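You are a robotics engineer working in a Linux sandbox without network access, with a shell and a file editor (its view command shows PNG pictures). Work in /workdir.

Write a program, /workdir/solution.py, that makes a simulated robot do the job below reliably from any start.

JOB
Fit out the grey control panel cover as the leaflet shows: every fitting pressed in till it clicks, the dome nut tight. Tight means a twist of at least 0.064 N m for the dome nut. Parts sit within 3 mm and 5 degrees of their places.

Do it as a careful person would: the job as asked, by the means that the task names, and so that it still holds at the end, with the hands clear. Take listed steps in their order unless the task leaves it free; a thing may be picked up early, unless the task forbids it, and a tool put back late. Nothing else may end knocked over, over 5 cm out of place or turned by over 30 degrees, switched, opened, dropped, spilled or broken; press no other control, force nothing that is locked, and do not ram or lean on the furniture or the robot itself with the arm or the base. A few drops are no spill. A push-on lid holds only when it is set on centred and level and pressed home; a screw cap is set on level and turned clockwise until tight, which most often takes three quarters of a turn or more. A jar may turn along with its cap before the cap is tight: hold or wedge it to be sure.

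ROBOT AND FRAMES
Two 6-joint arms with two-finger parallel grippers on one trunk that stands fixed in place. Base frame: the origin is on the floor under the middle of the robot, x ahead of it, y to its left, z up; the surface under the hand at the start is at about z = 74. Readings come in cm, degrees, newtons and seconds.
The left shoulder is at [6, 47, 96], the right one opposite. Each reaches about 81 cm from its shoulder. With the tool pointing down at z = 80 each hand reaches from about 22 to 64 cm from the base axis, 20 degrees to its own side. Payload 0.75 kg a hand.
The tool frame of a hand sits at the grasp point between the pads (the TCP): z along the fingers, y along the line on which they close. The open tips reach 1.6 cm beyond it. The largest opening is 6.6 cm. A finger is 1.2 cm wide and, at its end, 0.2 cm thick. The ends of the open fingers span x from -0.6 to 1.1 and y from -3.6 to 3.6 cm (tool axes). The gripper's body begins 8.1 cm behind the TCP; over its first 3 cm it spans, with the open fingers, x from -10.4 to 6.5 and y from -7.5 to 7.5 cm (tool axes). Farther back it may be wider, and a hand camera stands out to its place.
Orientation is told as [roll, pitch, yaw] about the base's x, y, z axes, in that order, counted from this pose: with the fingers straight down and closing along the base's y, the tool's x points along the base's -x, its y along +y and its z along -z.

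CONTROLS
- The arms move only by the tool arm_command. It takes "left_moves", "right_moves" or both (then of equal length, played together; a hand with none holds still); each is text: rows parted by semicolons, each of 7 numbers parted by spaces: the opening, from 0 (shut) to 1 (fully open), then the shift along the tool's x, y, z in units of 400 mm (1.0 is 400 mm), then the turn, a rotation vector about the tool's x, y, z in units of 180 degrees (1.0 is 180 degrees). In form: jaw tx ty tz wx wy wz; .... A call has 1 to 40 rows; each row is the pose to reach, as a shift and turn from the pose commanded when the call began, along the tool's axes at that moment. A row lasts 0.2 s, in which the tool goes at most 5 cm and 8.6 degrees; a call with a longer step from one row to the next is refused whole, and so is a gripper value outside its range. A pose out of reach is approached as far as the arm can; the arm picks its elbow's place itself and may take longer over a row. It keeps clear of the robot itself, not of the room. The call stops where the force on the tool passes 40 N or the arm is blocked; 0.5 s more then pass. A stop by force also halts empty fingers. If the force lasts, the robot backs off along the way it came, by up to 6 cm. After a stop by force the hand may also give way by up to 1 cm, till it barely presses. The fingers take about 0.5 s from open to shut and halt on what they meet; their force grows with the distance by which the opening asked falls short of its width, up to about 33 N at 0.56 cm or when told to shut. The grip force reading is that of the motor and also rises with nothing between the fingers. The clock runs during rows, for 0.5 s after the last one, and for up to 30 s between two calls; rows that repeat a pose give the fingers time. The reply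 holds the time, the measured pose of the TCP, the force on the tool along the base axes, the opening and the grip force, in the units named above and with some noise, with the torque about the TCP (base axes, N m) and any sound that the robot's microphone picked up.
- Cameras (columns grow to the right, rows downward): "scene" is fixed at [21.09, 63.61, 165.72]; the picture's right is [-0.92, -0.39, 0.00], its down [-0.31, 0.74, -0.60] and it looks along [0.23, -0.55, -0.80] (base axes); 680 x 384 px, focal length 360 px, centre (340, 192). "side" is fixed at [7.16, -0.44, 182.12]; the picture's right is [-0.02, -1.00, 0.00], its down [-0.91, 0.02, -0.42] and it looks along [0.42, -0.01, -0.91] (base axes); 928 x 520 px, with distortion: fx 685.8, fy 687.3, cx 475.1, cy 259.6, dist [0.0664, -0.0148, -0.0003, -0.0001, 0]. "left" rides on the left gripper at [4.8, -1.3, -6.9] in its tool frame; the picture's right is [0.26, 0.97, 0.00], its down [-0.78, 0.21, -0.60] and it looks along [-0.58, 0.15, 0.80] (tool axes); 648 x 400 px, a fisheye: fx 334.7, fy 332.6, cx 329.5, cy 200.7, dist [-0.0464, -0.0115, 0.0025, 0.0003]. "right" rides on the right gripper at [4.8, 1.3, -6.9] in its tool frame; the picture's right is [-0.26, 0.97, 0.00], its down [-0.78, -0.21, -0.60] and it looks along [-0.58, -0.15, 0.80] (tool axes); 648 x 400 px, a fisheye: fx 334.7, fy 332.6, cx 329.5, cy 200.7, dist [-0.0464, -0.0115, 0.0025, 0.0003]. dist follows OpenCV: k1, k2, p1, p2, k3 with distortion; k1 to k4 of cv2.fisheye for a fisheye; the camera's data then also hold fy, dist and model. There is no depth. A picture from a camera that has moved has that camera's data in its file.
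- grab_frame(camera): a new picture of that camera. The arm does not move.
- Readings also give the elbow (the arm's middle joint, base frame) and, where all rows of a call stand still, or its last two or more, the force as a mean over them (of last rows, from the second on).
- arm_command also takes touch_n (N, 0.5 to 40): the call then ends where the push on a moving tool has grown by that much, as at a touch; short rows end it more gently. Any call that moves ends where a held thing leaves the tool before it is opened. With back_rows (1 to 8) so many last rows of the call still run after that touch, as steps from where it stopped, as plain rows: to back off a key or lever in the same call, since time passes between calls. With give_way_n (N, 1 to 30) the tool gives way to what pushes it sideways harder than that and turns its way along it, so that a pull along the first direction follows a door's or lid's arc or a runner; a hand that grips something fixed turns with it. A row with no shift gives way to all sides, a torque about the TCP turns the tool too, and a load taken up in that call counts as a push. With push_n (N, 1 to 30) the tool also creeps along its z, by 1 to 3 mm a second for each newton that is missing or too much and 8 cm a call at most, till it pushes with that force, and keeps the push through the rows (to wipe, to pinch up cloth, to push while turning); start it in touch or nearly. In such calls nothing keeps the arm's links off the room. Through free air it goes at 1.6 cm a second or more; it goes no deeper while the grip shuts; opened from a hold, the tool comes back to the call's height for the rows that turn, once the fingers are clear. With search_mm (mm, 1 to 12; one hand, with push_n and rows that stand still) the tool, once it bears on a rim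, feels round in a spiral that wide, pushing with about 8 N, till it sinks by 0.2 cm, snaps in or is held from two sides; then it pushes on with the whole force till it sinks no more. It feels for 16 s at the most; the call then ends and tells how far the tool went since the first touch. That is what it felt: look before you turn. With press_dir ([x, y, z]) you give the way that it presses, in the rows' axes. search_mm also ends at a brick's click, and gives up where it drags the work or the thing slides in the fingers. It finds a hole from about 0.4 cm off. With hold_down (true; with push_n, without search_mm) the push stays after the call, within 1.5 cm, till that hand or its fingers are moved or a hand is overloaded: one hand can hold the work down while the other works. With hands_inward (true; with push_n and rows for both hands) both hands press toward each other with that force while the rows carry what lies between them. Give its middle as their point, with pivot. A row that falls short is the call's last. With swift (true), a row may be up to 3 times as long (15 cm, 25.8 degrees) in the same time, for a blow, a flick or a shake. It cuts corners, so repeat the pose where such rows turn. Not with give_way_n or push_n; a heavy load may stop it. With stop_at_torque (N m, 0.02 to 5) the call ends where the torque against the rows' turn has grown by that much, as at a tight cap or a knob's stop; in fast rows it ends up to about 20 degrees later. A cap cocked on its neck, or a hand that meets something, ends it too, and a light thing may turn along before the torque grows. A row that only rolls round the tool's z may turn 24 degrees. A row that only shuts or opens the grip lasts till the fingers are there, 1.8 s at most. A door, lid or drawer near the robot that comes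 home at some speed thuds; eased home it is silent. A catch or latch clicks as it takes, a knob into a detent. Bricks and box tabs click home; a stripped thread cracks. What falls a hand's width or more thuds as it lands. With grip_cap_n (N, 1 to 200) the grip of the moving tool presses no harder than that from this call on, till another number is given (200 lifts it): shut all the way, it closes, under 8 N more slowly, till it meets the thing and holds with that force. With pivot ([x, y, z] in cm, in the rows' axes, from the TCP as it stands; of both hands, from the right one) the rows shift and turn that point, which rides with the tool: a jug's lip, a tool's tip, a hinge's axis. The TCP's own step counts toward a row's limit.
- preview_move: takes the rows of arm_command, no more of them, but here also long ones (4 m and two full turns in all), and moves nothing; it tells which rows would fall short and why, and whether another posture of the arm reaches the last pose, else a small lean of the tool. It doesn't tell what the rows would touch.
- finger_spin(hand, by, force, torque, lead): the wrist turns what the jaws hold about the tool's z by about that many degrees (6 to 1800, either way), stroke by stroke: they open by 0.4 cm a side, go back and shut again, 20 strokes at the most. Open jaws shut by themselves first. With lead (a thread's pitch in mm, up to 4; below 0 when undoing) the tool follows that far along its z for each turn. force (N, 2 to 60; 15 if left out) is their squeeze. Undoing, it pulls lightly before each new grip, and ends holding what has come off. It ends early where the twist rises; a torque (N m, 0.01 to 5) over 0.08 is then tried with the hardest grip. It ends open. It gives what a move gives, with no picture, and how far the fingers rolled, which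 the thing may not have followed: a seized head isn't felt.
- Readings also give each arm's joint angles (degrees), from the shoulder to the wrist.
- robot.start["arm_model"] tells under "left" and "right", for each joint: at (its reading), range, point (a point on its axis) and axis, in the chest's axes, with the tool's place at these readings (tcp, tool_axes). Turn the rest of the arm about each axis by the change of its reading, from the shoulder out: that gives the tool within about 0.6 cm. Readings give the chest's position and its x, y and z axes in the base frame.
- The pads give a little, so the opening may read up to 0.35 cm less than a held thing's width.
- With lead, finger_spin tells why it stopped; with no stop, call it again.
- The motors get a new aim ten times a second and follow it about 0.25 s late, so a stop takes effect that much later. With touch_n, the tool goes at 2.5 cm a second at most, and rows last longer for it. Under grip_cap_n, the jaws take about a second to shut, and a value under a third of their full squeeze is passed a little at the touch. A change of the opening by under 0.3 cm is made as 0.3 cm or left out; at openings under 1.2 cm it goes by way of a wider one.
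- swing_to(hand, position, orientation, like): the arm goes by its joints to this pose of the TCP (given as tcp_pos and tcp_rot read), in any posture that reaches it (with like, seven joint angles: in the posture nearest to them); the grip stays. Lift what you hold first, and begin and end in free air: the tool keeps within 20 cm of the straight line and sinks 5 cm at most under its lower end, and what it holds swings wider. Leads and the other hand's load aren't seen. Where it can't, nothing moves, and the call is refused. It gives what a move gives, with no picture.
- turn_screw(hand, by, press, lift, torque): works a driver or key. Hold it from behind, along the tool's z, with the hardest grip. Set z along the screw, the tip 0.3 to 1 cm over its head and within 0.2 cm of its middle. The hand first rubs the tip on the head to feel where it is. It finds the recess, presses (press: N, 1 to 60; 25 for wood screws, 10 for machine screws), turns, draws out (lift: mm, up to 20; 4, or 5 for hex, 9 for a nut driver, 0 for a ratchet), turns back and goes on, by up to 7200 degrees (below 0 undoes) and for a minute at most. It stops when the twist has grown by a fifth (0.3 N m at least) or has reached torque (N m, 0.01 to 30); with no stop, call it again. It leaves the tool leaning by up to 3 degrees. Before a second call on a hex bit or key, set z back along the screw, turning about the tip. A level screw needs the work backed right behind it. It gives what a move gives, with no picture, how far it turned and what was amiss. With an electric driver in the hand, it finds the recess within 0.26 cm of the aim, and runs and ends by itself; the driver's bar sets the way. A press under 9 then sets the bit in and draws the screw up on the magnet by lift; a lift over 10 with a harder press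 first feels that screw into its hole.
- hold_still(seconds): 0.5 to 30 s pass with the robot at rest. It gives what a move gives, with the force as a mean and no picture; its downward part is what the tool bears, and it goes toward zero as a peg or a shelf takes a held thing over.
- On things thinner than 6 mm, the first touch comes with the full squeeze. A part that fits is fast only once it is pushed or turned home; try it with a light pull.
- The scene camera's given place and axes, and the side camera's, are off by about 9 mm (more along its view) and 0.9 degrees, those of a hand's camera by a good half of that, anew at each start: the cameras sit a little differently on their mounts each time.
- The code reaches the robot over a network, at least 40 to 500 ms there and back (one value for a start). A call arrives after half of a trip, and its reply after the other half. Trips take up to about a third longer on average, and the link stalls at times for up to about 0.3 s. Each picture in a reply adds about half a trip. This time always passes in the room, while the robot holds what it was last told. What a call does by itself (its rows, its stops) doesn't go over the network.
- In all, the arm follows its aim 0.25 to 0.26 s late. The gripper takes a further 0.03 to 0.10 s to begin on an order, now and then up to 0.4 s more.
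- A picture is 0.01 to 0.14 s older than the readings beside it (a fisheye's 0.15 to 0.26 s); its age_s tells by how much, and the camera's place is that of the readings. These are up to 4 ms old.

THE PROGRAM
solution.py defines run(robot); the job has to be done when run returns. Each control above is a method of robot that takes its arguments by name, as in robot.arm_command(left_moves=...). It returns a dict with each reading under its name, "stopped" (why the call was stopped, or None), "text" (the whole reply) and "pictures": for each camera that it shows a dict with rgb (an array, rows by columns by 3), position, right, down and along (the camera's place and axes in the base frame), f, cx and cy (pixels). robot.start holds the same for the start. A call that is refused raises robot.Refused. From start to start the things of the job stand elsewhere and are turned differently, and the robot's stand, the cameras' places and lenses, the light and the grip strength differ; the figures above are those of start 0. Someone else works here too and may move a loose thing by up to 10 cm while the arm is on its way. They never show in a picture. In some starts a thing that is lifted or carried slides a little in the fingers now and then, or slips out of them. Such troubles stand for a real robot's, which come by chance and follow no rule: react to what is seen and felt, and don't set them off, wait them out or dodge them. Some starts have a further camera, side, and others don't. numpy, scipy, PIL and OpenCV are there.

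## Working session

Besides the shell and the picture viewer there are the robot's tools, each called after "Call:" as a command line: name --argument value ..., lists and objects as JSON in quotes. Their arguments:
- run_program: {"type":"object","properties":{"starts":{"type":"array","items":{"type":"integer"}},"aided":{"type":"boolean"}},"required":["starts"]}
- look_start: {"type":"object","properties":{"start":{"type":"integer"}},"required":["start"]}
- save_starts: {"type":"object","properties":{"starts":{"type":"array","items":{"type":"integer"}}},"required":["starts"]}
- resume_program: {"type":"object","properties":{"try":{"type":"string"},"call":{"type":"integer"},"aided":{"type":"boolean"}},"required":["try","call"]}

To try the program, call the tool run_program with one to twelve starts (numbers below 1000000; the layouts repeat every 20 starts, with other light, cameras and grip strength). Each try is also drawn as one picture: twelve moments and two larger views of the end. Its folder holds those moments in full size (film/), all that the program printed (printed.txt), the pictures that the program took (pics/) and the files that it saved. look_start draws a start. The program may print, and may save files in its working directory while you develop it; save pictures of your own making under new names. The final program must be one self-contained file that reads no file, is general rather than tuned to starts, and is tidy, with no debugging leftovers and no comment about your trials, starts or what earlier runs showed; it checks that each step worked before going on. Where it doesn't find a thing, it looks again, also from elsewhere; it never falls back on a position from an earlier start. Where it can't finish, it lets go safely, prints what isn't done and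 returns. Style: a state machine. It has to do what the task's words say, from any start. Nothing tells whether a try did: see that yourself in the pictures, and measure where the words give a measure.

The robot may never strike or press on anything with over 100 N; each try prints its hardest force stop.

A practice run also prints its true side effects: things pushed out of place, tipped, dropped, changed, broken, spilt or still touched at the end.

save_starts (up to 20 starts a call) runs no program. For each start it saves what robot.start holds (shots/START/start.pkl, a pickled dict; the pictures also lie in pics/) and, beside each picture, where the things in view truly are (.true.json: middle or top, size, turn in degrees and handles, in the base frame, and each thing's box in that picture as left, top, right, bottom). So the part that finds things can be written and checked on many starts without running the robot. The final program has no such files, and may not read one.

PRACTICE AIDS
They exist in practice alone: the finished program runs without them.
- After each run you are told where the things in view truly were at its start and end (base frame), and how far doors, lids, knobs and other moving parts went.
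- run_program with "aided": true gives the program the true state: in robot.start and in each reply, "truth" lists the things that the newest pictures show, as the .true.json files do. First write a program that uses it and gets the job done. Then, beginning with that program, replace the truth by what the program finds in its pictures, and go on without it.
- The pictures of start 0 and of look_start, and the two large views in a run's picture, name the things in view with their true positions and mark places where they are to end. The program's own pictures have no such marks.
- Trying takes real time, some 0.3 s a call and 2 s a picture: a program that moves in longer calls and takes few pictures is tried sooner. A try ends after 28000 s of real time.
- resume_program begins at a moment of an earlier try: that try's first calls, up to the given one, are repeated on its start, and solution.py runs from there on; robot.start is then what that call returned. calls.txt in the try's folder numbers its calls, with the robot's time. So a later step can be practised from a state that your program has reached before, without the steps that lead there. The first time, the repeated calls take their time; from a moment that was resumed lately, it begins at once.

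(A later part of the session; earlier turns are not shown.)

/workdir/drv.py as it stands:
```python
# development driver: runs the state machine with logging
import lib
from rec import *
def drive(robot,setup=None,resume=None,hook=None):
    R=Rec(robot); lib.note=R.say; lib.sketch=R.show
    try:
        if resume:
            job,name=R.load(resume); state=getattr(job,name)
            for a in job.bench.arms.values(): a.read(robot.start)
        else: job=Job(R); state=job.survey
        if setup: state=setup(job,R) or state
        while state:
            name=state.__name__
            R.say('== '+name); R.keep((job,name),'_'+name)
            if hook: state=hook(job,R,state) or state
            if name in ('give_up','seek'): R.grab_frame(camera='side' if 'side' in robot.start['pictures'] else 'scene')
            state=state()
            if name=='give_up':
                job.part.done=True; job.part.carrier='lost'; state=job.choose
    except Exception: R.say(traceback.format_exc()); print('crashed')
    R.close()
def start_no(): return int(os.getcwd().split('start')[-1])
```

```bash
cd /workdir && sed -n 961,1420p final.py
```

```text
    lean = math.degrees(math.acos(-pose[2, 2]))
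    return ((max(reach - 55, 0) / 2) ** 2 + (max(25 - q[4], 0) / 8) ** 2 + (lever / 5) ** 2 + (lean / 20) ** 2
            + (min(outward, 0) / 3) ** 2 + max(26.5 - from_trunk, 0) ** 2)


def turns(part, pose):
    """The turns about its own axis with which a fitting may be given a pose."""
    if lying(pose):
        period = {"gland": 90, "key": 180}.get(part.kind, 360)
    else:
        period = {"gland": 90, "nut": 10, "collar": 360}.get(part.kind, 10 if part.round else 360)
    return [level(0, 0, 0, yaw) for yaw in range(0, 360, period)]


Plan = namedtuple("Plan", "cost side grasp source target")


def plan_move(part, sides, source, target, free):
    """The easiest arm and grasp to take a fitting from one pose to another. `free` tells whether
    the hand has room. `source` and `target` of the plan are the turns to give those poses."""
    def holds(side, grasp, pose, choices):
        hands = [hand_on(pose @ choice, grasp) for choice in choices]
        return [(cost + (10 * hand[2, 1]) ** 2 / 3, backward(side, hand)[5], choice)
                for hand, choice in zip(hands, choices)
                if hand[2, 2] < -0.5 and (cost := strain(side, hand)) < 30 and free(pose, hand, grasp.width)]

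    best = Plan(math.inf, None, None, None, None)
    for side, grasp in itertools.product(sides, grasps(part) if upright(source) else side_grasps(part)):
        starts = holds(side, grasp, source, turns(part, source) if part.round else [np.eye(4)])
        ends = holds(side, grasp, target, turns(part, target)) if starts else []
        squint = (min(grasp.lean + 15, 0) / 7) ** 2          # the camera looks on too flatly
        for first, second in itertools.product(starts, ends):
            cost = grasp.cost + squint + first[0] + second[0] + (abs(first[1] - second[1]) + abs(first[1])) / 200
            if cost < best.cost:
                best = Plan(cost, side, grasp, first[2], second[2])
    return best


def plan_route(part, sides, source, seat, free):
    """The first move on a fitting's easiest way to its seat, and where on the table that move
    ends (None: at the seat). It stops there to change hands, or to be stood up step by step."""
    plan, relay = Plan(math.inf, None, None, None, None), None
    standing, *fallen = (shift(z=TABLE) @ rest for rest in part.rests())
    if upright(source):
        plan = plan_move(part, sides, source, seat, free)
        near = plan.cost <= 9 or plan.side is not None and math.dist(source[:2, 3], RELAY) <= 3
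        places = [] if near else [(*RELAY, 0, yaw) for yaw in range(-60, 61, 15)]
    else:
        places = [(RIGHTING[0], RIGHTING[1] + aside, 0, yaw) for aside in (0, -8, 8) for yaw in (0, 90, -90, 180)]
    for stop in (level(*place) @ standing for place in places if place[3] == 0 or not part.round):
        first = plan_move(part, sides, source, stop, free)
        if first.side is not None:
            total = 4 + 0.4 * first.cost + plan_move(part, sides, stop, seat, free).cost
            total += max(abs(yaw_of(stop)) - 30, 0) / 5 * upright(source)
            if total < plan.cost:
                plan, relay = first._replace(cost=total), stop
    if plan.side is None and not upright(source):
        stops = [level(*RIGHTING, 0, yaw) @ rest for rest in fallen[:-1] for yaw in (90, -90)]
        plan, relay = min(((plan_move(part, sides, source, stop, free), stop) for stop in stops),
                          key=lambda route: route[0].cost)
    return plan, relay


def plan_push(part, sides, seat):
    """The easiest arm and grasp to press on a fitting with both fingertips."""
    best = Plan(math.inf, None, None, np.eye(4), np.eye(4))
    for side, heading, lean in itertools.product(sides, range(0, 360, 10), range(-35, 36, 5)):
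        width = 2 * part.size.rim / (max(abs(math.sin(math.radians(heading))), 0.1) if part.kind == "bezel" else 1)
        low_corner = turn(2, heading)[:, 0] * 0.5 * math.copysign(min(abs(lean) / 10, 1), lean)
        grasp = Grasp(heading, lean, low_corner + (0, 0, part.size.height + 0.5 * abs(math.sin(math.radians(lean)))),
                      max(width - 0.2, 0.0), 0.0)
        hand = hand_on(seat, grasp)
        cost = strain(side, hand) + (max(stretch(side, hand) - 53, 0) / 2) ** 2 + abs(backward(side, hand)[5]) / 60
        if width < 6.0 and cost < best.cost:
            best = best._replace(cost=cost, side=side, grasp=grasp)
    return best


# --------------------------------------------------------------- the bench

OUTWARD = {"left": 1, "right": -1}


def relief(boxes, margin=0.0):
    """The height of the table with level boxes on it, each widened by a margin, as a function of points."""
    poses, halves = np.array([pose for pose, _ in boxes]), np.array([half for _, half in boxes]) + margin

    def heights(points):
        local = np.einsum("bnk,bkj->bnj", points[:, :2] - poses[:, None, :2, 3], poses[:, :2, :2])
        return np.where((np.abs(local) < halves[:, None]).all(2), poses[:, 2, 3, None], TABLE).max(0)
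    return heights


class View:
    """A picture from the camera of a hand at rest, with that hand's fingers masked."""

    def __init__(self, robot, arm):
        arm.send([arm.aim])
        self.picture = Picture(robot.grab_frame(camera=arm.side)["pictures"][arm.side])
        self.arm, self.hand = arm, arm.pose
        self.masks = [] if arm.mount is None else silhouettes(self.picture, fingers(arm.opening), arm.mount, 3)

    @property
    def camera(self):
        return self.hand @ inverse(self.arm.mount)

    def hide(self, held):
        """Masks the fitting in the hand as well."""
        self.masks += silhouettes(self.picture, held.whole, self.arm.mount @ held.pose, 3)

    def match(self, part, pose, pivot, spread, reaches=(6, 4, 3, 2)):
        """Fits a fitting, whatever lies behind it. Returns its pose, and about 1 if its outline and hues agree."""
        to_camera = inverse(self.camera)
        motion, _, drawing = fit(self.picture, [(part.whole, to_camera @ pose)], [0], to_camera @ pivot, spread,
                                 self.masks, reaches=reaches, coarse=True, alone=True)
        return self.camera @ motion @ to_camera @ pose, drawing.score + 0.7 * (drawing.hue_match() - 0.7)


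class Bench:
    """What is known of the work: where the boards, the cover and the fittings are."""

    def __init__(self, robot):
        self.robot, self.survey = robot, Survey()
        self.arms = {side: Arm(robot, side, self.survey) for side in ("left", "right")}
        self.parts = [Fitting(*entry) for entry in KIT]
        self.found = set()                   # the boards and the cover, once they have been seen

    def on(self, carrier):
        return [part for part in self.parts if part.carrier == carrier]

    def under(self, part):
        """The fitting that another one is seated on."""
        return next(other for other in self.parts if other.kind == STANDS_ON[part.kind])

    def place(self, carrier):
        return np.eye(4) if carrier == "table" else self.survey.place(carrier)

    def where(self, part):
        return self.place(part.carrier) @ part.pose

    def put(self, part, carrier, pose):
        part.carrier, part.pose = carrier, inverse(self.place(carrier)) @ pose

    def bodies(self, carrier, eye):
        """A board or the cover and the fittings on it, the farthest from the eye first."""
        base = BOARDS.get(carrier) or [Patch([COVER], "cover", 0.2 if eye[2] > 18 else 0.0)] + [
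            patch for part in self.parts if part.kind not in STANDS_ON for patch in placed(hole(part.kind), part.seat)]
        parts = sorted(self.on(carrier), key=lambda p: (p.pose[2, 3] > 0.5, -math.dist(p.pose[:2, 3], eye[:2])))
        return [(base, np.eye(4))] + [(part.looks, part.pose) for part in parts], parts

    def calibrate(self, view):
        """Finds how the camera sits on its hand from the outlines of the fingers."""
        arm, best = view.arm, (0.0, None)
        given = inverse(view.picture.pose) @ arm.reading
        for depth in (0.0, 0.8, -0.8, 1.6, -1.6):
            guess = shift(z=depth) @ given
            motion, _, drawing = fit(view.picture, [(fingers(arm.opening), guess)], [0], np.eye(4),
                                     (0.4, 0.4, 0.6, 0.4, 0.4, 0.4), reaches=(14, 10, 7, 5, 3, 2), coarse=True)
            best = max(best, (drawing.score, motion @ guess), key=lambda entry: entry[0])
            if best[0] > 0.85:
                break
        if best[0] > 0.7:
            arm.mount = best[1]
            view.masks = silhouettes(view.picture, fingers(arm.opening), arm.mount, 3)
        return best[0] > 0.7

    def search(self, view, carrier):
        """Seeks a board or the cover anywhere in a view. Returns its pose, or None."""
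        if carrier == "cover":
            height, x, y, yaws = COVER_TOP, (30, 72), (-25, 35), range(-20, 21, 5)
        else:
            height, x, y, yaws = BOARD_TOP, (20, 90), sorted((0, 70 * OUTWARD[carrier])), range(-60, 61, 5)
        patches = [patch for body, pose in self.bodies(carrier, np.zeros(3))[0] for patch in placed(body, pose)]
        top = TopView(view.picture, view.camera, height, view.masks, 0.4, x, y)
        for x, y, yaw, _ in itertools.islice(top.find(patches, yaws), 2):
            pose = self.measure(view, carrier, level(x, y, height, yaw))
            if pose is not None:
                return pose
        return None

    def measure(self, view, carrier, guess=None, focus=None):
        """The pose of a board or the cover as this view shows it, or None.
        The survey learns from it. A guess stands for a thing that is not yet known."""
        arm, to_camera = view.arm, inverse(view.camera)
        if guess is None:
            pose, spread = self.place(carrier), 1.5 * self.survey.spread(arm, carrier)
            pivot = shift(*apply(view.hand, FINGERTIP))
        else:
            pose, spread = guess, np.array([1.0, 1.0, 1.2, 3.0, 3.0, 3.0])
            pivot = shift(*apply(guess, (-7, 6 * OUTWARD[carrier], 0) if carrier in BOARDS else (0, 0, 0)))
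        bodies, _ = self.bodies(carrier, apply(inverse(pose), view.camera[:3, 3]))
        bodies = [(patches, to_camera @ pose @ own) for patches, own in bodies]
        focus, fits = None if focus is None else apply(to_camera @ pose, focus), []
        for spread in (spread, np.maximum(2 * spread, (0.6, 0.6, 0.6, 1.5, 1.5, 1.5))):
            fits.append(fit(view.picture, bodies, range(len(bodies)), to_camera @ pivot, spread, view.masks,
                            coarse=spread[:3].max() > 0.3, focus=focus))
            if fits[-1][2].score > 0.6:
                break
        motion, covariance, drawing = max(fits, key=lambda result: result[2].score)
        if drawing.score < (0.48 if guess is None else 0.55):
            return None
        seen = inverse(arm.mount) @ motion @ to_camera @ pose
        if guess is not None:
            self.survey.locate(carrier, (*guess[:3, 3], yaw_of(guess)), (5.0, 5.0, 0.3, 10.0))
            arms = np.cross(pivot[:3, 3] - apply(view.hand, FINGERTIP), np.eye(3)).T * math.pi / 180
            carry = np.block([[np.eye(3), arms], [np.zeros((3, 3)), np.eye(3)]])
            covariance = carry @ covariance @ carry.T
        self.survey.loosen(carrier, 0.04)
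        if self.survey.surprise(arm, carrier, seen, covariance) > 6:
            self.survey.loosen(carrier, 2.0)
            if drawing.score < 0.6 or self.survey.surprise(arm, carrier, seen, covariance) > 6:
                return None
        self.survey.update(arm, carrier, seen, covariance)
        self.found.add(carrier)
        view.hand = arm.pose
        return view.hand @ seen

    def measure_around(self, view, part):
        """Measures what a fitting is on without that fitting, which may be out of place."""
        masks = view.masks
        view.masks = masks + silhouettes(view.picture, part.looks, inverse(view.camera) @ self.where(part), 12)
        pose = self.measure(view, part.carrier)
        view.masks = masks
        return pose

    def refine(self, view, part, base, spread):
        """Fits one fitting alone, on a board or the cover whose pose is known.
        Returns its pose and how well it matched."""
        to_camera = inverse(view.camera)
        bodies, parts = self.bodies(part.carrier, apply(inverse(base), view.camera[:3, 3]))
        bodies = [(patches, to_camera @ base @ own) for patches, own in bodies]
        index = 1 + parts.index(part)
        motion, _, drawing = fit(view.picture, bodies, [index], bodies[index][1], spread, view.masks,
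                                 reaches=(6, 4, 3, 2), coarse=spread[0] > 0.15)
        return view.camera @ motion @ bodies[index][1], drawing.score

    def still_on(self, view, part, carrier):
        """Whether a missed fitting is in its place after all, on a board that may have been moved."""
        base = self.measure(view, carrier)
        if base is None:
            base = self.search(view, carrier)
        part.carrier = carrier
        if base is None or self.refine(view, part, base, (0.1, 0.1, 0.01, 0.1, 0.1, part.play))[1] < 0.5:
            part.carrier = None
        return part.carrier is not None

    def loose(self, view, part, pose, askew=False):
        """Fits a fitting that is in no pocket or hole, allowing if asked for it resting `askew`.
        Returns its pose and how well it matched."""
        pivot = level(*pose[:3, 3], yaw_of(pose))
        roll, play = (0.1 if part.round else 9.0, 6.0) if lying(pose) else (9.0, part.play)
        plain = view.match(part, pose, pivot, (0.4, 0.4, 0.02, 0.1, 0.1, play))
        if not askew or plain[1] > 0.9:
            return plain
        tipped = view.match(part, pose, pivot, (0.5, 0.5, 0.6, roll, 9.0, play))
        return tipped if tipped[1] > plain[1] + 0.1 else plain

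    def in_hand(self, view, part):
        """The pose of the held fitting in the hand, allowing for it having slid or tipped if need be."""
        mount, best, most = view.arm.mount, part.pose, 0.3
        for spread in ((0.12, 0.03, 0.07, 0.5, 2.5, 0.5), (0.35, 0.05, 0.35, 1.0, 12.0, 1.0)):
            motion, _, drawing = fit(view.picture, [(part.whole, mount @ part.pose)], [0], mount @ shift(*FINGERTIP),
                                     spread, view.masks, reaches=(6, 4, 3, 2), coarse=True, alone=True)
            if drawing.score > most:
                best, most = inverse(mount) @ motion @ mount @ part.pose, drawing.score + 0.1
            if drawing.score > 0.8:
                break
        return best

    def blocks(self):
        """The boards, the cover, its fixture and the leaflet as boxes: the top face's middle, and its half sizes."""
        boards = [(self.place(side) @ shift(-7.51, 6.0 * OUTWARD[side]), (12.18, 10.48)) for side in BOARDS]
        cover = self.place("cover")
        return boards + [(cover, (10.27, 17.3)), (cover @ shift(z=BOARD_TOP - COVER_TOP), (12.8, 19.8)),
                         (cover @ shift(27.0, 0.0, 20.0), (8.0, 20.0))]

    def room(self, part, gap):
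        """A test of whether a hand, opened by a gap beyond a width, keeps clear of everything but a stray
        fitting at a pose. Its pocket always leaves room, and its seat has only the leaflet in the way."""
        floor = relief(self.blocks() + [(self.where(other) @ shift(z=other.size.height), (other.size.half * 2)[:2])
                                        for other in self.parts if other is not part and other.carrier in self.found])

        leaflet, seat = relief(self.blocks()[-1:]), self.place("cover") @ part.seat

        def free(pose, hand, width):
            if not part.strayed:
                return True
            points = apply(hand, hand_points(min(width + gap, FULL_OPENING)))
            return (points[:, 2] > (leaflet if np.array_equal(pose, seat) else floor)(points)).all()
        return free

    def hovering(self, part, pose):
        """How far a stray fitting at a pose is above resting on anything; negative where it is sunk in."""
        points, play = apply(pose, part.corners), np.where(part.corners[:, 2:] < -0.05, 0.4, 0.0)
        borne = np.ones(len(points), bool)
        for other in self.parts:
            for carrier, place in (other.home, ("cover", other.seat)):
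                if other.carrier != carrier and other.kind in HOLES:             # an empty pocket or hole
                    local = apply(inverse(self.place(carrier) @ place), points)[:, :2]
                    borne &= (np.abs(local) > HOLES[other.kind][:, :2].max(0) + play).any(1)
        least, most = (points[:, 2] - relief(self.blocks(), margin)(points) for margin in (0.5, -0.5))
        return np.clip(0.0, least.min(), most[borne].min()) if borne.any() else math.inf

    def attitude(self, views, part, sightings):
        """The pose of a stray fitting from its rough poses in two views, and how well it matches."""
        def match(view, pose, spread, reaches=(6, 4, 3, 2)):
            return view.match(part, pose, shift(*apply(pose, part.core)), spread, reaches)

        def centred(rotation, poses):
            core = crossing([(view.camera[:3, 3], apply(pose, part.core)) for view, pose in zip(views, poses)])
            return frame(rotation, core - rotation @ part.core)

        def merit(result):
            pose, score = result
            return score - 0.25 * np.clip(abs(self.hovering(part, pose)) - 0.3, 0, 1.2) - tilt_of(pose) / 6000

        rough = [match(views[0], centred(rotation, sightings), (0.25, 0.25, 0.05, 8, 8, 8), (4, 2))
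                 for rotation in part.attitudes(yaw_of(sightings[1]))]
        fine = []
        for pose, _ in sorted(rough, key=lambda result: -result[1] - merit(result))[:12]:
            second, _ = match(views[1], pose, (0.25, 0.25, 0.05, 4, 4, 4))
            first, _ = match(views[0], second, (0.25, 0.25, 0.05, 0.1, 0.1, 0.1))
            pose = centred(second[:3, :3], (first, second))
            fine.append((pose, np.mean([match(view, pose, (0.04,) * 6, (2,))[1] for view in views])))
        pose, score = max(fine, key=merit)
        if lying(pose) and (part.round or part.kind == "nut"):           # give it a level y axis
            pose[:3, :3] = turn(2, math.degrees(math.atan2(pose[1, 2], pose[0, 2]))) @ turn(1, tilt_of(pose))
        return shift(z=-np.clip(self.hovering(part, pose), -0.5, 0.3)) @ pose, merit((pose, score))

    def spot(self, view, part, last, distance):
        """Seeks a stray fitting within a distance of its last pose, at rest on the table, a board or the cover.
        Returns its pose, or None."""
        to_camera, masks, floor = inverse(view.camera), list(view.masks), relief(self.blocks())
        for other in self.parts:
            if other is not part and other.carrier in self.found:
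                masks += silhouettes(view.picture, other.looks, to_camera @ self.where(other), 2)
        faces = [patch if len(patch.shapes) > 1 else patch._replace(colour=patch.colour.split()[0])
                 for patch in part.whole if patch.trust > 0]
        best, most = None, 0.5
        sunk = [(BOARD_TOP, np.eye(4)), (COVER_TOP, np.eye(4))]          # in a pocket or hole
        for height, rest in [*itertools.product((TABLE, BOARD_TOP, COVER_TOP), part.rests()), *sunk]:
            yaws = range(0, 360, 10) if lying(rest) else [0] if part.round else range(-90, 90, 10)
            top = TopView(view.picture, view.camera, height + apply(rest, (0, 0, 0.8 * part.size.height))[2], masks,
                          0.15, *(last[:2, 3:] + np.array([-1, 1]) * (distance + 5)))
            places = (place for place in itertools.islice(top.find(placed(faces, rest), yaws, 7.0, 0.7), 12)
                      if math.dist(place[:2], last[:2, 3]) < distance and abs(floor(np.array([place]))[0] - height) < 1)
            for x, y, yaw, likeness in itertools.islice(places, 3):
                pose, score = self.loose(view, part, level(x, y, height, yaw) @ rest, askew=True)
                merit = score + 0.5 * likeness - 0.004 * math.dist((x, y), last[:2, 3]) - tilt_of(rest) / 1200
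                merit -= 0.12 * sum(math.dist((x, y), earlier) < 1.0 for earlier in part.sightings)
                if merit > most:
                    best, most = pose, merit
        return best


# ----------------------------------------------------------------- the job

HANDLE = {"left": (-7.0, 4.0), "right": (-7.0, -4.5)}    # an empty pocket near a board's middle
VIEWPOINTS = {                               # for each arm, over its board and over the cover
    "left": {"left": ((46, 33), (52, 38), (38, 28)), "cover": ((42, 10), (38, 4), (44, 18))},
    "right": {"right": ((46, -23), (52, -30), (38, -25)), "cover": ((42, -8), (36, -4), (44, -14))},
}
LOOKOUTS = ((8, 0), (0, 0), (6, 10), (6, -10), (18, 0), (-8, 0))         # toward the shoulder and aside from a loss
PRESSED_BY_FINGERTIPS = ("grommet", "bezel", "window")   # too soft or too stiff to press home in the grip
LIGHT_GRIP = {"grommet": 6, "nut": 10}       # N: the one squashes, the other has to settle on its thread
GAPS = (1.4, 0.7, -0.5)                      # room for the open fingers; with the last, they nudge a fitting aside
MOST_PECKS, MOST_SETBACKS = 36, 8
ROLL, ROLL_RANGE = np.eye(6)[5], 162.0       # the last joint, and how far it is turned either way
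NUT_RUN = 1020.0                             # the nut runs freely for at least so many degrees
TIGHT = 0.18                                 # N m: the twist that is asked for, and the wrist's friction on top


def likeliest_hole(misses):
    """Where to try next, as an offset from the place where the hole was seen."""
    grid = np.mgrid[-0.6:0.601:0.025, -0.6:0.601:0.025]
    belief = (1 + (grid ** 2).sum(0) / 0.15 ** 2) ** -2
    for miss in misses:
        belief *= 1 - 0.9 * np.exp(-(((grid - miss[:, None, None]) ** 2).sum(0) / 0.1 ** 2) ** 2)
    return grid.reshape(2, -1)[:, cv2.GaussianBlur(belief, (0, 0), 3.0).argmax()]


def outward_from(side, point):
    """The level direction from a shoulder to a point."""
    direction = (point - SHOULDER[side]) * (1, 1, 0)
    return direction / np.linalg.norm(direction)


def facing_out(side, point, lean=0.0):
    """A hand's pose with its fingertips at a point and its camera looking away from the shoulder."""
    return leaning(math.degrees(math.atan2(*(SHOULDER[side] - point)[1::-1])), lean, point)


class Job:
    """The state machine. Each state is a method that returns the next state."""

    def __init__(self, robot):
        self.robot, self.bench = robot, Bench(robot)
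        self.arm = self.bench.arms["left"]
        self.part = self.plan = None         # the fitting in work, and how it is to be moved
        self.source = self.seat = None       # its pose before and after the move
        self.relay = None                    # where it is to stand on the table first
        self.gap = GAPS[0]
        self.dragged = {}                    # how far boards have been drawn nearer
        self.pecks, self.misses, self.drift = 0, [], np.zeros(2)         # of the search for its hole
        self.turned = 0.0                    # how far the nut has been screwed on

    # Helpers.

    def use(self, side):
        """Takes up work with one arm, with the other out of its way."""
        self.arm = self.bench.arms[side]
        self.park("left" if side == "right" else "right")
        return self.arm

    def park(self, side):
        arm, outward = self.bench.arms[side], OUTWARD[side]
        if outward * arm.tip[1] < 22:
            arm.travel(leaning(180 - 15 * outward, 0, (40, 36 * outward, 90)))

    def find(self, carrier):
        """Seeks a board or the cover from one viewpoint after another."""
        arm, bench = self.arm, self.bench
        for x, y in VIEWPOINTS[arm.side].get(carrier, ()):
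            arm.travel(leaning(180, -5, (x, y, 101)))
            view = View(self.robot, arm)
            if arm.mount is None and not bench.calibrate(view):
                continue
            for held in bench.on("hand"):
                view.hide(held)
            pose = bench.measure(view, carrier) if carrier in bench.found else None
            if pose is None:
                pose = bench.search(view, carrier)
            if pose is not None:
                return True
        return False

    def look(self, carrier):
        """A view of a board or the cover, and its pose (None if it isn't made out)."""
        view = View(self.robot, self.arm)
        pose = self.bench.measure(view, carrier)
        return view, pose

    def sight(self):
        """The pose of the fitting under the hand, or None if it isn't there."""
        part = self.part
        if part.carrier == "table":
            view = View(self.robot, self.arm)
            pose, score = self.bench.loose(view, part, part.pose)
        else:
            view, base = self.look(part.carrier)
            if base is None:
                return None
            doubt = 0.3 if part.setbacks else 0.1
            pose, score = self.bench.refine(view, part, base, (doubt, doubt, 0.01, 0.1, 0.1, 5 * doubt * part.play))
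        return pose if score > 0.3 else None

    def overlook(self, pose, height, back, aside):
        """A view of a place from a height, so far toward the shoulder and aside; None if the arm can't get there."""
        arm, point = self.arm, np.r_[pose[:2, 3], height]
        outward = outward_from(arm.side, point)
```

```bash
cd /workdir && sed -n 1421,1893p final.py
```

```text
        for more, lean in ((0, 0), (3, -12), (6, -24), (10, -30), (-4, 0)):
            hand = facing_out(arm.side, point - (back + more) * outward + aside * np.cross(outward, (0, 0, 1)), lean)
            if strain(arm.side, hand) < math.inf:
                arm.travel(hand)
                view = View(self.robot, arm)
                for carrier in (arm.side, "cover"):
                    self.bench.measure(view, carrier)
                return view
        return None

    def pinpoint(self, pose):
        """Takes two closer looks at what may be the stray fitting, and notes how it lies where they meet."""
        bench, part, views, sightings = self.bench, self.part, [], []
        for aside in (4, -4):
            view = self.overlook(pose, CRUISE, 0, aside)
            pose = view and bench.spot(view, part, pose, 3.0)
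            if pose is None:
                return False
            views.append(view)
            sightings.append(pose)
        pose, score = bench.attitude(views, part, sightings)
        part.sightings.append(pose[:2, 3])
        if score < 0.4:
            return False
        bench.put(part, "table", pose)
        board, pocket = part.home
        part.strayed = tilt_of(pose) > 6 or math.dist(pose[:3, 3], (bench.place(board) @ pocket)[:3, 3]) > 0.7
        return True

    def holding(self):
        return 0.4 * self.plan.grasp.width < self.arm.opening < self.plan.grasp.width + 0.6

    def raised(self, height):
        """The hand's pose with the held fitting so high above its seat."""
        return shift(z=height) @ self.seat @ inverse(self.part.pose)

    def peeking(self):
        """A pose above the seat from which the camera sees the hole past the held fitting."""
        height = self.part.entry + 1.9
        hand = self.raised(height)
        aside = max(self.part.size.half) + 0.3 - height * math.tan(math.radians(30 - self.plan.grasp.lean))
        return shift(*(-np.clip(aside, 0.0, 1.5) * hand[:2, 0])) @ hand

    def free_spot(self):
        """Where on the table the held fitting is most easily stood."""
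        spots = [level(RELAY[0], RELAY[1] + aside, TABLE + self.part.size.peg, yaw)
                 for aside in (0, -6, 6) for yaw in range(-90, 91, 15)]
        return min(spots, key=lambda spot: abs(yaw_of(spot)) / 10 + abs(spot[1, 3] - RELAY[1]) / 2
                   + strain(self.arm.side, spot @ self.plan.target @ inverse(self.part.pose)))

    def offset(self):
        """The twist from the seat to the held fitting, in the base's axes."""
        at = shift(*self.seat[:3, 3])
        return to_twist(inverse(at) @ self.arm.pose @ self.part.pose @ inverse(self.seat) @ at)

    def snapped(self):
        return self.arm.sounds[-1:] == ["snap"]

    def popped(self):
        return self.arm.sounds[-1:] == ["pop"]

    def bear_down(self, most):
        """Pushes straight down, harder and harder, until a snap is heard."""
        arm, rest, force = self.arm, self.arm.aim, 0
        while not self.snapped() and force < most:
            harder = force + (6 if force else 12)
            forces = np.r_[np.linspace(force, harder, 4)[1:], harder]
            force = harder
            if arm.send([rest + arm.yielding((0, 0, -f)) for f in forces])["stopped"]:
                return
        if force:
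            arm.send([rest + arm.yielding((0, 0, -force / 2)), rest, rest])

    def let_go(self, clearance):
        """Stops pushing, opens the fingers by a clearance and draws them up."""
        arm = self.arm
        arm.lean(1.0)
        arm.grip(arm.opening + clearance)
        arm.move(shift(z=self.part.size.height + 1.0) @ arm.pose)

    def slide_board(self, side, by):
        """Draws a board along with the shut fingertips in an empty pocket."""
        arm = self.use(side)

        def hand(height):
            poses = [facing_out(side, apply(board, (*HANDLE[side], height)), lean) for lean in (0, -10, -20)]
            return next((pose for pose in poses if stretch(side, pose) < 56.5), poses[-1])

        arm.jaw = 0.0
        for _ in range(2):
            board = self.bench.place(side)
            arm.travel(hand(1.5))
            board = self.look(side)[1]
            if board is not None or not self.find(side):
                break
        if board is None:
            return False
        arm.move(hand(0.5), 0.5)
        arm.reach(hand(-0.65))
        before = arm.tip
        arm.reach(shift(*by) @ hand(-0.65), 0.4)
        arm.lean(0.0)
        moved = (arm.tip - before) * (1, 1, 0)
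        arm.move(shift(z=5.0) @ arm.pose)
        self.bench.survey.locate(side, (*(board[:3, 3] + moved), yaw_of(board)), (0.7, 0.7, 0.05, 4.0))
        return self.look(side)[1] is not None or self.find(side)

    def peck(self):
        """Sets the peg down lightly on the likeliest place of the hole, always from the
        same side so that the joints' friction acts alike. Returns how deep it went."""
        arm, peg, aside = self.arm, self.part.entry, likeliest_hole(self.misses)
        outward = outward_from(arm.side, self.seat[:3, 3])
        back = -0.35 * outward + 0.25 * np.cross(outward, (0, 0, 1))
        path = [shift(z=max(peg + 0.6 - self.offset()[2], 0.0)) @ arm.pose]
        for share, height in itertools.zip_longest((1, 1, 0.4), (0.9, 0.9, 0.7, 0.5, 0.35, 0.2, 0.05, -0.1, -0.25), fillvalue=0):
            path.append(shift(*(np.r_[aside - self.drift, 0] + share * back)) @ self.raised(peg + height))
        arm.follow([arm.joints_for(pose) for pose in path], push=4.0)
        landed = self.offset()
        self.drift += 0.4 * np.clip(landed[:2] - aside, -0.2, 0.2)
        self.misses.append(landed[:2])
        self.pecks += 1
        return peg - landed[2]

    # States.

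    def survey(self):
        """Finds both boards and the cover."""
        for side, carrier in (("right", "right"), ("right", "cover"), ("left", "cover"), ("left", "left")):
            self.use(side)
            if not self.find(carrier) and carrier != "cover":
                return self.finish
        ready = "cover" in self.bench.found and all(arm.mount is not None for arm in self.bench.arms.values())
        return self.choose if ready else self.finish

    def choose(self):
        """Picks the next fitting in the leaflet's order, and the hand and grasp for it."""
        bench = self.bench
        waiting = [part for part in bench.parts if not part.done]
        if not waiting:
            return self.finish
        part = self.part = min(waiting, key=lambda p: (p.step, p is not self.part, p.carrier != self.arm.side))
        if part.setbacks > MOST_SETBACKS:
            return self.give_up
        source, seat = bench.where(part), bench.place("cover") @ part.seat
        for self.gap in GAPS if part.strayed else GAPS[:1]:
            self.plan, self.relay = plan_route(part, bench.arms, source, seat, bench.room(part, self.gap))
            if self.plan.side is not None:
                break
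        far = self.plan.side is None or (part.carrier not in self.dragged and stretch(
            self.plan.side, hand_on(source @ self.plan.source, self.plan.grasp)) > 58)
        if far and part.carrier in BOARDS and part.step > 4:
            return self.draw_nearer
        if self.plan.side is None:
            return self.seek if part.strayed else self.give_up
        self.use(self.plan.side)
        return self.approach

    def draw_nearer(self):
        """Brings a board's far pockets within easy reach."""
        side, place = self.part.carrier, self.bench.where(self.part)[:3, 3]
        distance = np.clip(math.dist(place[:2], SHOULDER[side][:2]) - 56.0, 2.0, 10.0)
        by = -distance * outward_from(side, apply(self.bench.place(side), (*HANDLE[side], 0)))
        if side in self.dragged:
            self.part.setbacks += 3
        self.dragged[side] = self.dragged.get(side, 0.0) + by
        return self.choose if self.slide_board(side, by) else self.give_up

    def approach(self):
        """Brings the open fingers down around the fitting, by sight."""
        part, arm, plan = self.part, self.arm, self.plan
        arm.jaw = min(plan.grasp.width + max(self.gap, 0.7), FULL_OPENING)
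        above = shift(z=part.size.height + 1.0)
        arm.travel(above @ hand_on(self.bench.where(part) @ plan.source, plan.grasp))
        for _ in range(3):
            self.source = self.sight()
            if self.source is None:
                return self.seek
            goal = hand_on(self.source @ plan.source, plan.grasp)
            miss = to_twist(inverse(shift(*arm.tip)) @ arm.pose @ inverse(above @ goal) @ shift(*arm.tip))
            if np.abs(miss[:3]).max() < 0.6 and np.abs(miss[3:]).max() < 2.5:
                break
            arm.move(above @ goal, 0.5)
        if np.hypot(*miss[:2]) > 0.25:
            arm.move(shift(z=-0.6) @ above @ goal)
        arm.settle(goal, 0.15, 0.13, 3)
        return self.grasp

    def seek(self):
        """Looks from higher up for a fitting that isn't where it was thought to be."""
        bench, part, arm = self.bench, self.part, self.arm
        carrier, last = part.carrier, arm.pose @ part.pose if part.carrier == "hand" else bench.where(part)
        part.carrier, part.setbacks, arm.jaw = None, part.setbacks + 1, FULL_OPENING
        for back, aside in LOOKOUTS:
            view = self.overlook(last, 92.0, back, aside)
            if view is None:
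                continue
            if carrier in BOARDS and bench.still_on(view, part, carrier):
                return self.choose
            pose = bench.spot(view, part, last, 25.0)
            if pose is not None and self.pinpoint(pose):
                return self.choose
        return self.give_up

    def grasp(self):
        part, arm, plan = self.part, self.arm, self.plan
        arm.grip(0, grip_cap_n=LIGHT_GRIP.get(part.kind, 200))
        if not self.holding():
            self.let_go(1.4)
            return self.seek
        # The pads square the fitting up between them; along them it stays where it was.
        meant = hand_on(self.source @ plan.source, plan.grasp) @ shift(*FINGERTIP)
        slip = to_twist(inverse(arm.pose @ shift(*FINGERTIP)) @ meant)
        part.carrier = "hand"
        part.pose = (shift(*FINGERTIP) @ from_twist(slip * (1, 0, 1, 0, 1, 0)) @ shift(*-FINGERTIP)
                     @ inverse(hand_on(np.eye(4), plan.grasp)))
        self.pecks, self.misses, self.drift = 0, [], np.zeros(2)
        return self.carry

    def carry(self):
        part, arm = self.part, self.arm
        place = self.bench.place("cover") @ part.seat if self.relay is None else self.relay
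        self.seat = place @ self.plan.target
        lift = arm.line(arm.pose, shift(z=part.size.peg + 0.6) @ arm.pose, 0.5)
        arm.travel(self.peeking() if self.relay is None else self.raised(1.5), path=lift)
        if not self.holding():
            return self.seek
        return self.aim if self.relay is None else self.stand

    def stand(self):
        """Puts the fitting on the table, to be taken afresh."""
        part, arm = self.part, self.arm
        view = View(self.robot, arm)
        part.pose = self.bench.in_hand(view, part)
        arm.move(self.raised(0.5))
        arm.reach(self.raised(-0.3), 0.15)
        if not self.holding():
            return self.seek
        self.bench.put(part, "table", shift(*self.offset()[:2]) @ self.relay)
        part.setbacks += not upright(self.relay)
        self.let_go(1.4)
        return self.choose

    def aim(self):
        """Sees how the fitting lies in the hand and where its hole is."""
        bench, part, arm = self.bench, self.part, self.arm
        view = View(self.robot, arm)
        before, part.pose = part.pose, bench.in_hand(view, part)
        view.hide(part)
        cover = bench.measure(view, "cover", focus=part.seat[:3, 3])
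        if cover is None:
            part.setbacks += 1
            if part.setbacks > MOST_SETBACKS or not self.find("cover"):
                return self.give_up
            self.seat = bench.place("cover") @ part.seat @ self.plan.target
            arm.travel(shift(z=0.5 * part.setbacks) @ self.peeking())
            return self.aim
        seat, end = cover @ part.seat @ self.plan.target, (0, 0, -part.size.peg)
        change = apply(arm.pose @ part.pose, end) - apply(arm.pose @ before, end) - (seat - self.seat)[:3, 3]
        if self.misses and np.hypot(*change[:2]) < 0.12:
            part.pose = before               # nothing new: the misses so far still count
        else:
            self.seat, self.misses = seat, []
        if stretch(arm.side, self.raised(0.0)) > 60.1:
            return self.set_aside
        arm.sounds.clear()
        arm.move(self.raised(part.entry + 0.9), 0.5)
        return self.insert

    def insert(self):
        depth = self.peck()
        if not self.holding():
            return self.seek
        if self.part.kind == "nut" and depth > 0.15:
            return self.start_nut
        if self.snapped() or depth > 0.45 or (depth > 0.25 and self.arm.force[2] < 7):
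            return self.press
        return self.insert if self.pecks % 6 else self.back_off

    def back_off(self):
        """Lifts a fitting that hasn't found its hole, for another look."""
        self.arm.move(shift(z=self.part.entry + 0.9 - self.offset()[2]) @ self.arm.pose, 0.4)
        self.arm.move(self.peeking(), 0.5)
        if not self.holding():
            return self.seek
        return self.aim if self.pecks < MOST_PECKS else self.set_aside

    def set_aside(self):
        """Takes a fitting that won't go in as it is held to the table, for a new grasp."""
        self.part.setbacks += 2
        self.relay = self.free_spot()
        return self.carry

    def press(self):
        """Presses the fitting home while it is still held."""
        part, arm = self.part, self.arm
        arm.reach(shift(*self.offset()[:2]) @ self.raised(-0.1))
        most = {"grommet": math.inf, "bezel": 0.4}.get(part.kind, part.size.peg - 0.4)       # these two tip in the grip
        if not self.snapped() and self.offset()[2] > most:
            return self.back_off
        if part.kind not in PRESSED_BY_FINGERTIPS + ("collar",):
            self.bear_down(24)
        return self.release

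    def release(self):
        part = self.part
        part.carrier, part.pose, part.pushes = "cover", part.seat, 0
        self.let_go(1.0)
        part.done = self.snapped()
        return self.choose if part.done else self.inspect if part.kind == "collar" else self.push

    def push(self):
        """Presses on a fitting in its hole with both fingertips until it clicks."""
        part = self.part
        plan = plan_push(part, self.bench.arms, self.seat)
        arm = self.use(plan.side)
        arm.jaw, goal = plan.grasp.width, hand_on(self.seat, plan.grasp)
        arm.travel(shift(z=1.2) @ goal, height=self.seat[2, 3] + part.size.height + 2.0)
        arm.move(shift(z=0.6) @ goal)
        arm.sounds.clear()
        arm.reach(goal)
        if arm.tip[2] < apply(goal, FINGERTIP)[2] + 0.95:
            self.bear_down(30)
        arm.move(shift(z=2.0) @ arm.pose)
        part.done, part.pushes = self.snapped(), part.pushes + 1
        return self.choose if part.done else self.inspect

    def inspect(self):
        """Looks at a fitting that hasn't clicked. The collar never does: it only has to lie in its place.
        Any other is pressed once more, which must leave it flush, or taken out and put in again."""
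        bench, part, arm = self.bench, self.part, self.arm
        arm.grip(FULL_OPENING)
        view = View(self.robot, arm)
        cover = bench.measure_around(view, part)
        if cover is None:
            return self.seek
        pose, score = bench.refine(view, part, cover, (0.25, 0.25, 0.5, 3.5, 3.5, part.play))
        off = to_twist(inverse(cover @ part.seat) @ pose)
        if score < (0.3 if part.kind == "collar" else 0.6):
            return self.seek
        in_hole = np.hypot(*off[:2]) < 0.3 and off[2] < 0.6 * part.size.peg
        flush = in_hole and off[2] < 0.1
        if in_hole and part.kind == "collar" or flush and part.pushes > 1:
            part.done = True
            return self.choose
        part.setbacks += 1
        if flush or in_hole and part.pushes % 2 and np.hypot(*off[3:5]) < 5:
            self.seat = cover @ part.seat
            return self.push
        part.pose = inverse(cover) @ pose
        return self.choose

    def start_nut(self):
        """Sets the nut down on the gland's thread."""
        part, arm = self.part, self.arm
        arm.follow(arm.line(arm.pose, shift(*self.offset()[:2]) @ self.raised(-0.05), 0.15), push=4.0)
        if self.offset()[2] > 0.22:
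            return self.back_off
        part.carrier, part.pose, self.turned = "cover", part.seat, 0.0
        return self.regrip

    def regrip(self):
        """Winds the wrist back and takes the nut afresh, gently and square on its flats."""
        arm, width = self.arm, self.plan.grasp.width
        back = NUT_PERIOD * ((arm.joints[5] + ROLL_RANGE) // NUT_PERIOD)
        joints = backward(arm.side, shift(z=0.1) @ hand_on(self.seat, self.plan.grasp))
        joints[5] = backward(arm.side, arm.pose)[5] - back
        arm.lean(2.0)
        for _ in range(3):
            arm.grip(width + 1.3)
            arm.move(shift(z=1.0) @ arm.pose, 0.5)
            arm.send([arm.aim - ROLL * back] * 2)
            arm.move(forward(arm.side, joints), 0.3)
            arm.grip(0, grip_cap_n=5)
            if arm.opening < width + 0.07:
                break
            back = -NUT_PERIOD / 3
            joints[5] -= back
        if not self.holding():
            self.let_go(1.4)
            return self.give_up if self.turned else self.seek
        arm.lean(2.0)
        arm.grip(0, grip_cap_n=200)
        return self.screw

    def screw(self):
        """Turns the nut clockwise, slowly when it is nearly home. Bearing down on it keeps the gland in."""
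        arm, start = self.arm, self.arm.joints[5]
        if self.popped():
            return self.press_gland
        if self.turned > 2 * NUT_RUN:
            return self.give_up
        if start > ROLL_RANGE - 20:
            return self.regrip
        arm.lean(18.0)
        step = 10.0 if self.turned < NUT_RUN - 10 else 1.0
        angle = min(ROLL_RANGE - start, 38 * step, NUT_RUN - self.turned if step > 5 else math.inf)
        reply = arm.send([arm.aim + ROLL * a for a in np.linspace(0, angle, 2 + int(angle / step))[1:]], stop_at_torque=0.1 if step < 5 else 0.13)
        self.turned += arm.joints[5] - start
        return self.tighten if reply["stopped"] or arm.twist > 0.15 else self.screw

    def tighten(self):
        """Turns on in small steps until the wrist feels well over the twist that is asked for."""
        arm, start, felt = self.arm, self.arm.joints[5], 0
        arm.lean(12.0)
        while felt < 2 and arm.aim[5] < start + 8:
            arm.send([arm.aim + ROLL * (0.0 if felt else 0.8)] * 3)
            felt = felt + 1 if arm.twist > TIGHT else 0
        self.turned += arm.joints[5] - start
        if felt < 2 or self.popped():
            return self.screw
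        if self.turned < NUT_RUN - 200:
            return self.unscrew
        self.let_go(1.4)
        self.part.done = not self.popped()
        return self.choose if self.part.done else self.regrip

    def unscrew(self):
        """Takes off a nut that has jammed on its first turn, to set it on again."""
        part, arm = self.part, self.arm
        part.setbacks += 1
        if arm.joints[5] - self.turned < -ROLL_RANGE - 5 or part.setbacks > MOST_SETBACKS:
            return self.give_up
        arm.lean(2.0)
        arm.send([arm.aim - ROLL * a for a in np.linspace(0, self.turned + 5, 30)])
        self.seat = level(*self.seat[:3, 3], yaw_of(arm.pose @ inverse(hand_on(np.eye(4), self.plan.grasp))))
        part.carrier, part.pose = "hand", inverse(arm.pose) @ self.seat
        return self.back_off

    def press_gland(self):
        """Presses the gland in again when it has sprung out, by its corners on both sides of the nut."""
        part, arm, cover = self.part, self.arm, self.bench.place("cover")
        part.setbacks += 1
        if part.setbacks > MOST_SETBACKS:
            self.bench.under(part).done = False
            return self.give_up
        back = (yaw_of(cover) + 45 - yaw_of(arm.pose @ frame(DOWN))) % 90
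        back -= 90 * (arm.joints[5] - back < -ROLL_RANGE)
        arm.lean(8.0)
        arm.send([arm.aim - ROLL * a for a in np.linspace(0, back, 10)])
        self.turned -= back
        arm.lean(2.0)
        arm.grip(self.plan.grasp.width + 0.25)
        arm.reach(shift(z=cover[2, 3] + 1.0 - arm.tip[2]) @ arm.pose)
        self.bear_down(30)
        arm.move(shift(z=0.6) @ arm.pose)
        return self.regrip

    def give_up(self):
        """Sets down or lets go of what the hand still holds."""
        part, arm = self.part, self.arm
        if part.carrier == "hand" and self.holding():
            self.seat = self.free_spot() @ self.plan.target
            arm.travel(self.raised(1.5))
            arm.reach(self.raised(-0.2))
        self.let_go(1.4)
        return self.finish

    def finish(self):
        """Puts the boards back, takes the hands away and tells what isn't done."""
        for side, by in self.dragged.items():
            if not self.slide_board(side, -by):
                print(f"The {side} board may not be back in its place.")
        for side, arm in self.bench.arms.items():
            arm.travel(leaning(180, 0, (42, 50 * OUTWARD[side], 98)))
        missing = [part.kind for part in self.bench.parts if not part.done]
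        print("Not fitted: " + ", ".join(missing) + "." if missing else "All fittings are in and the dome nut is tight.")
        return None


def run(robot):
    state = Job(robot).survey
    while state is not None:
        state = state()
```

```bash
cd /workdir && cp final.py solution.py && cp final.py bak/final_034.py
```

```text
(no output)
```

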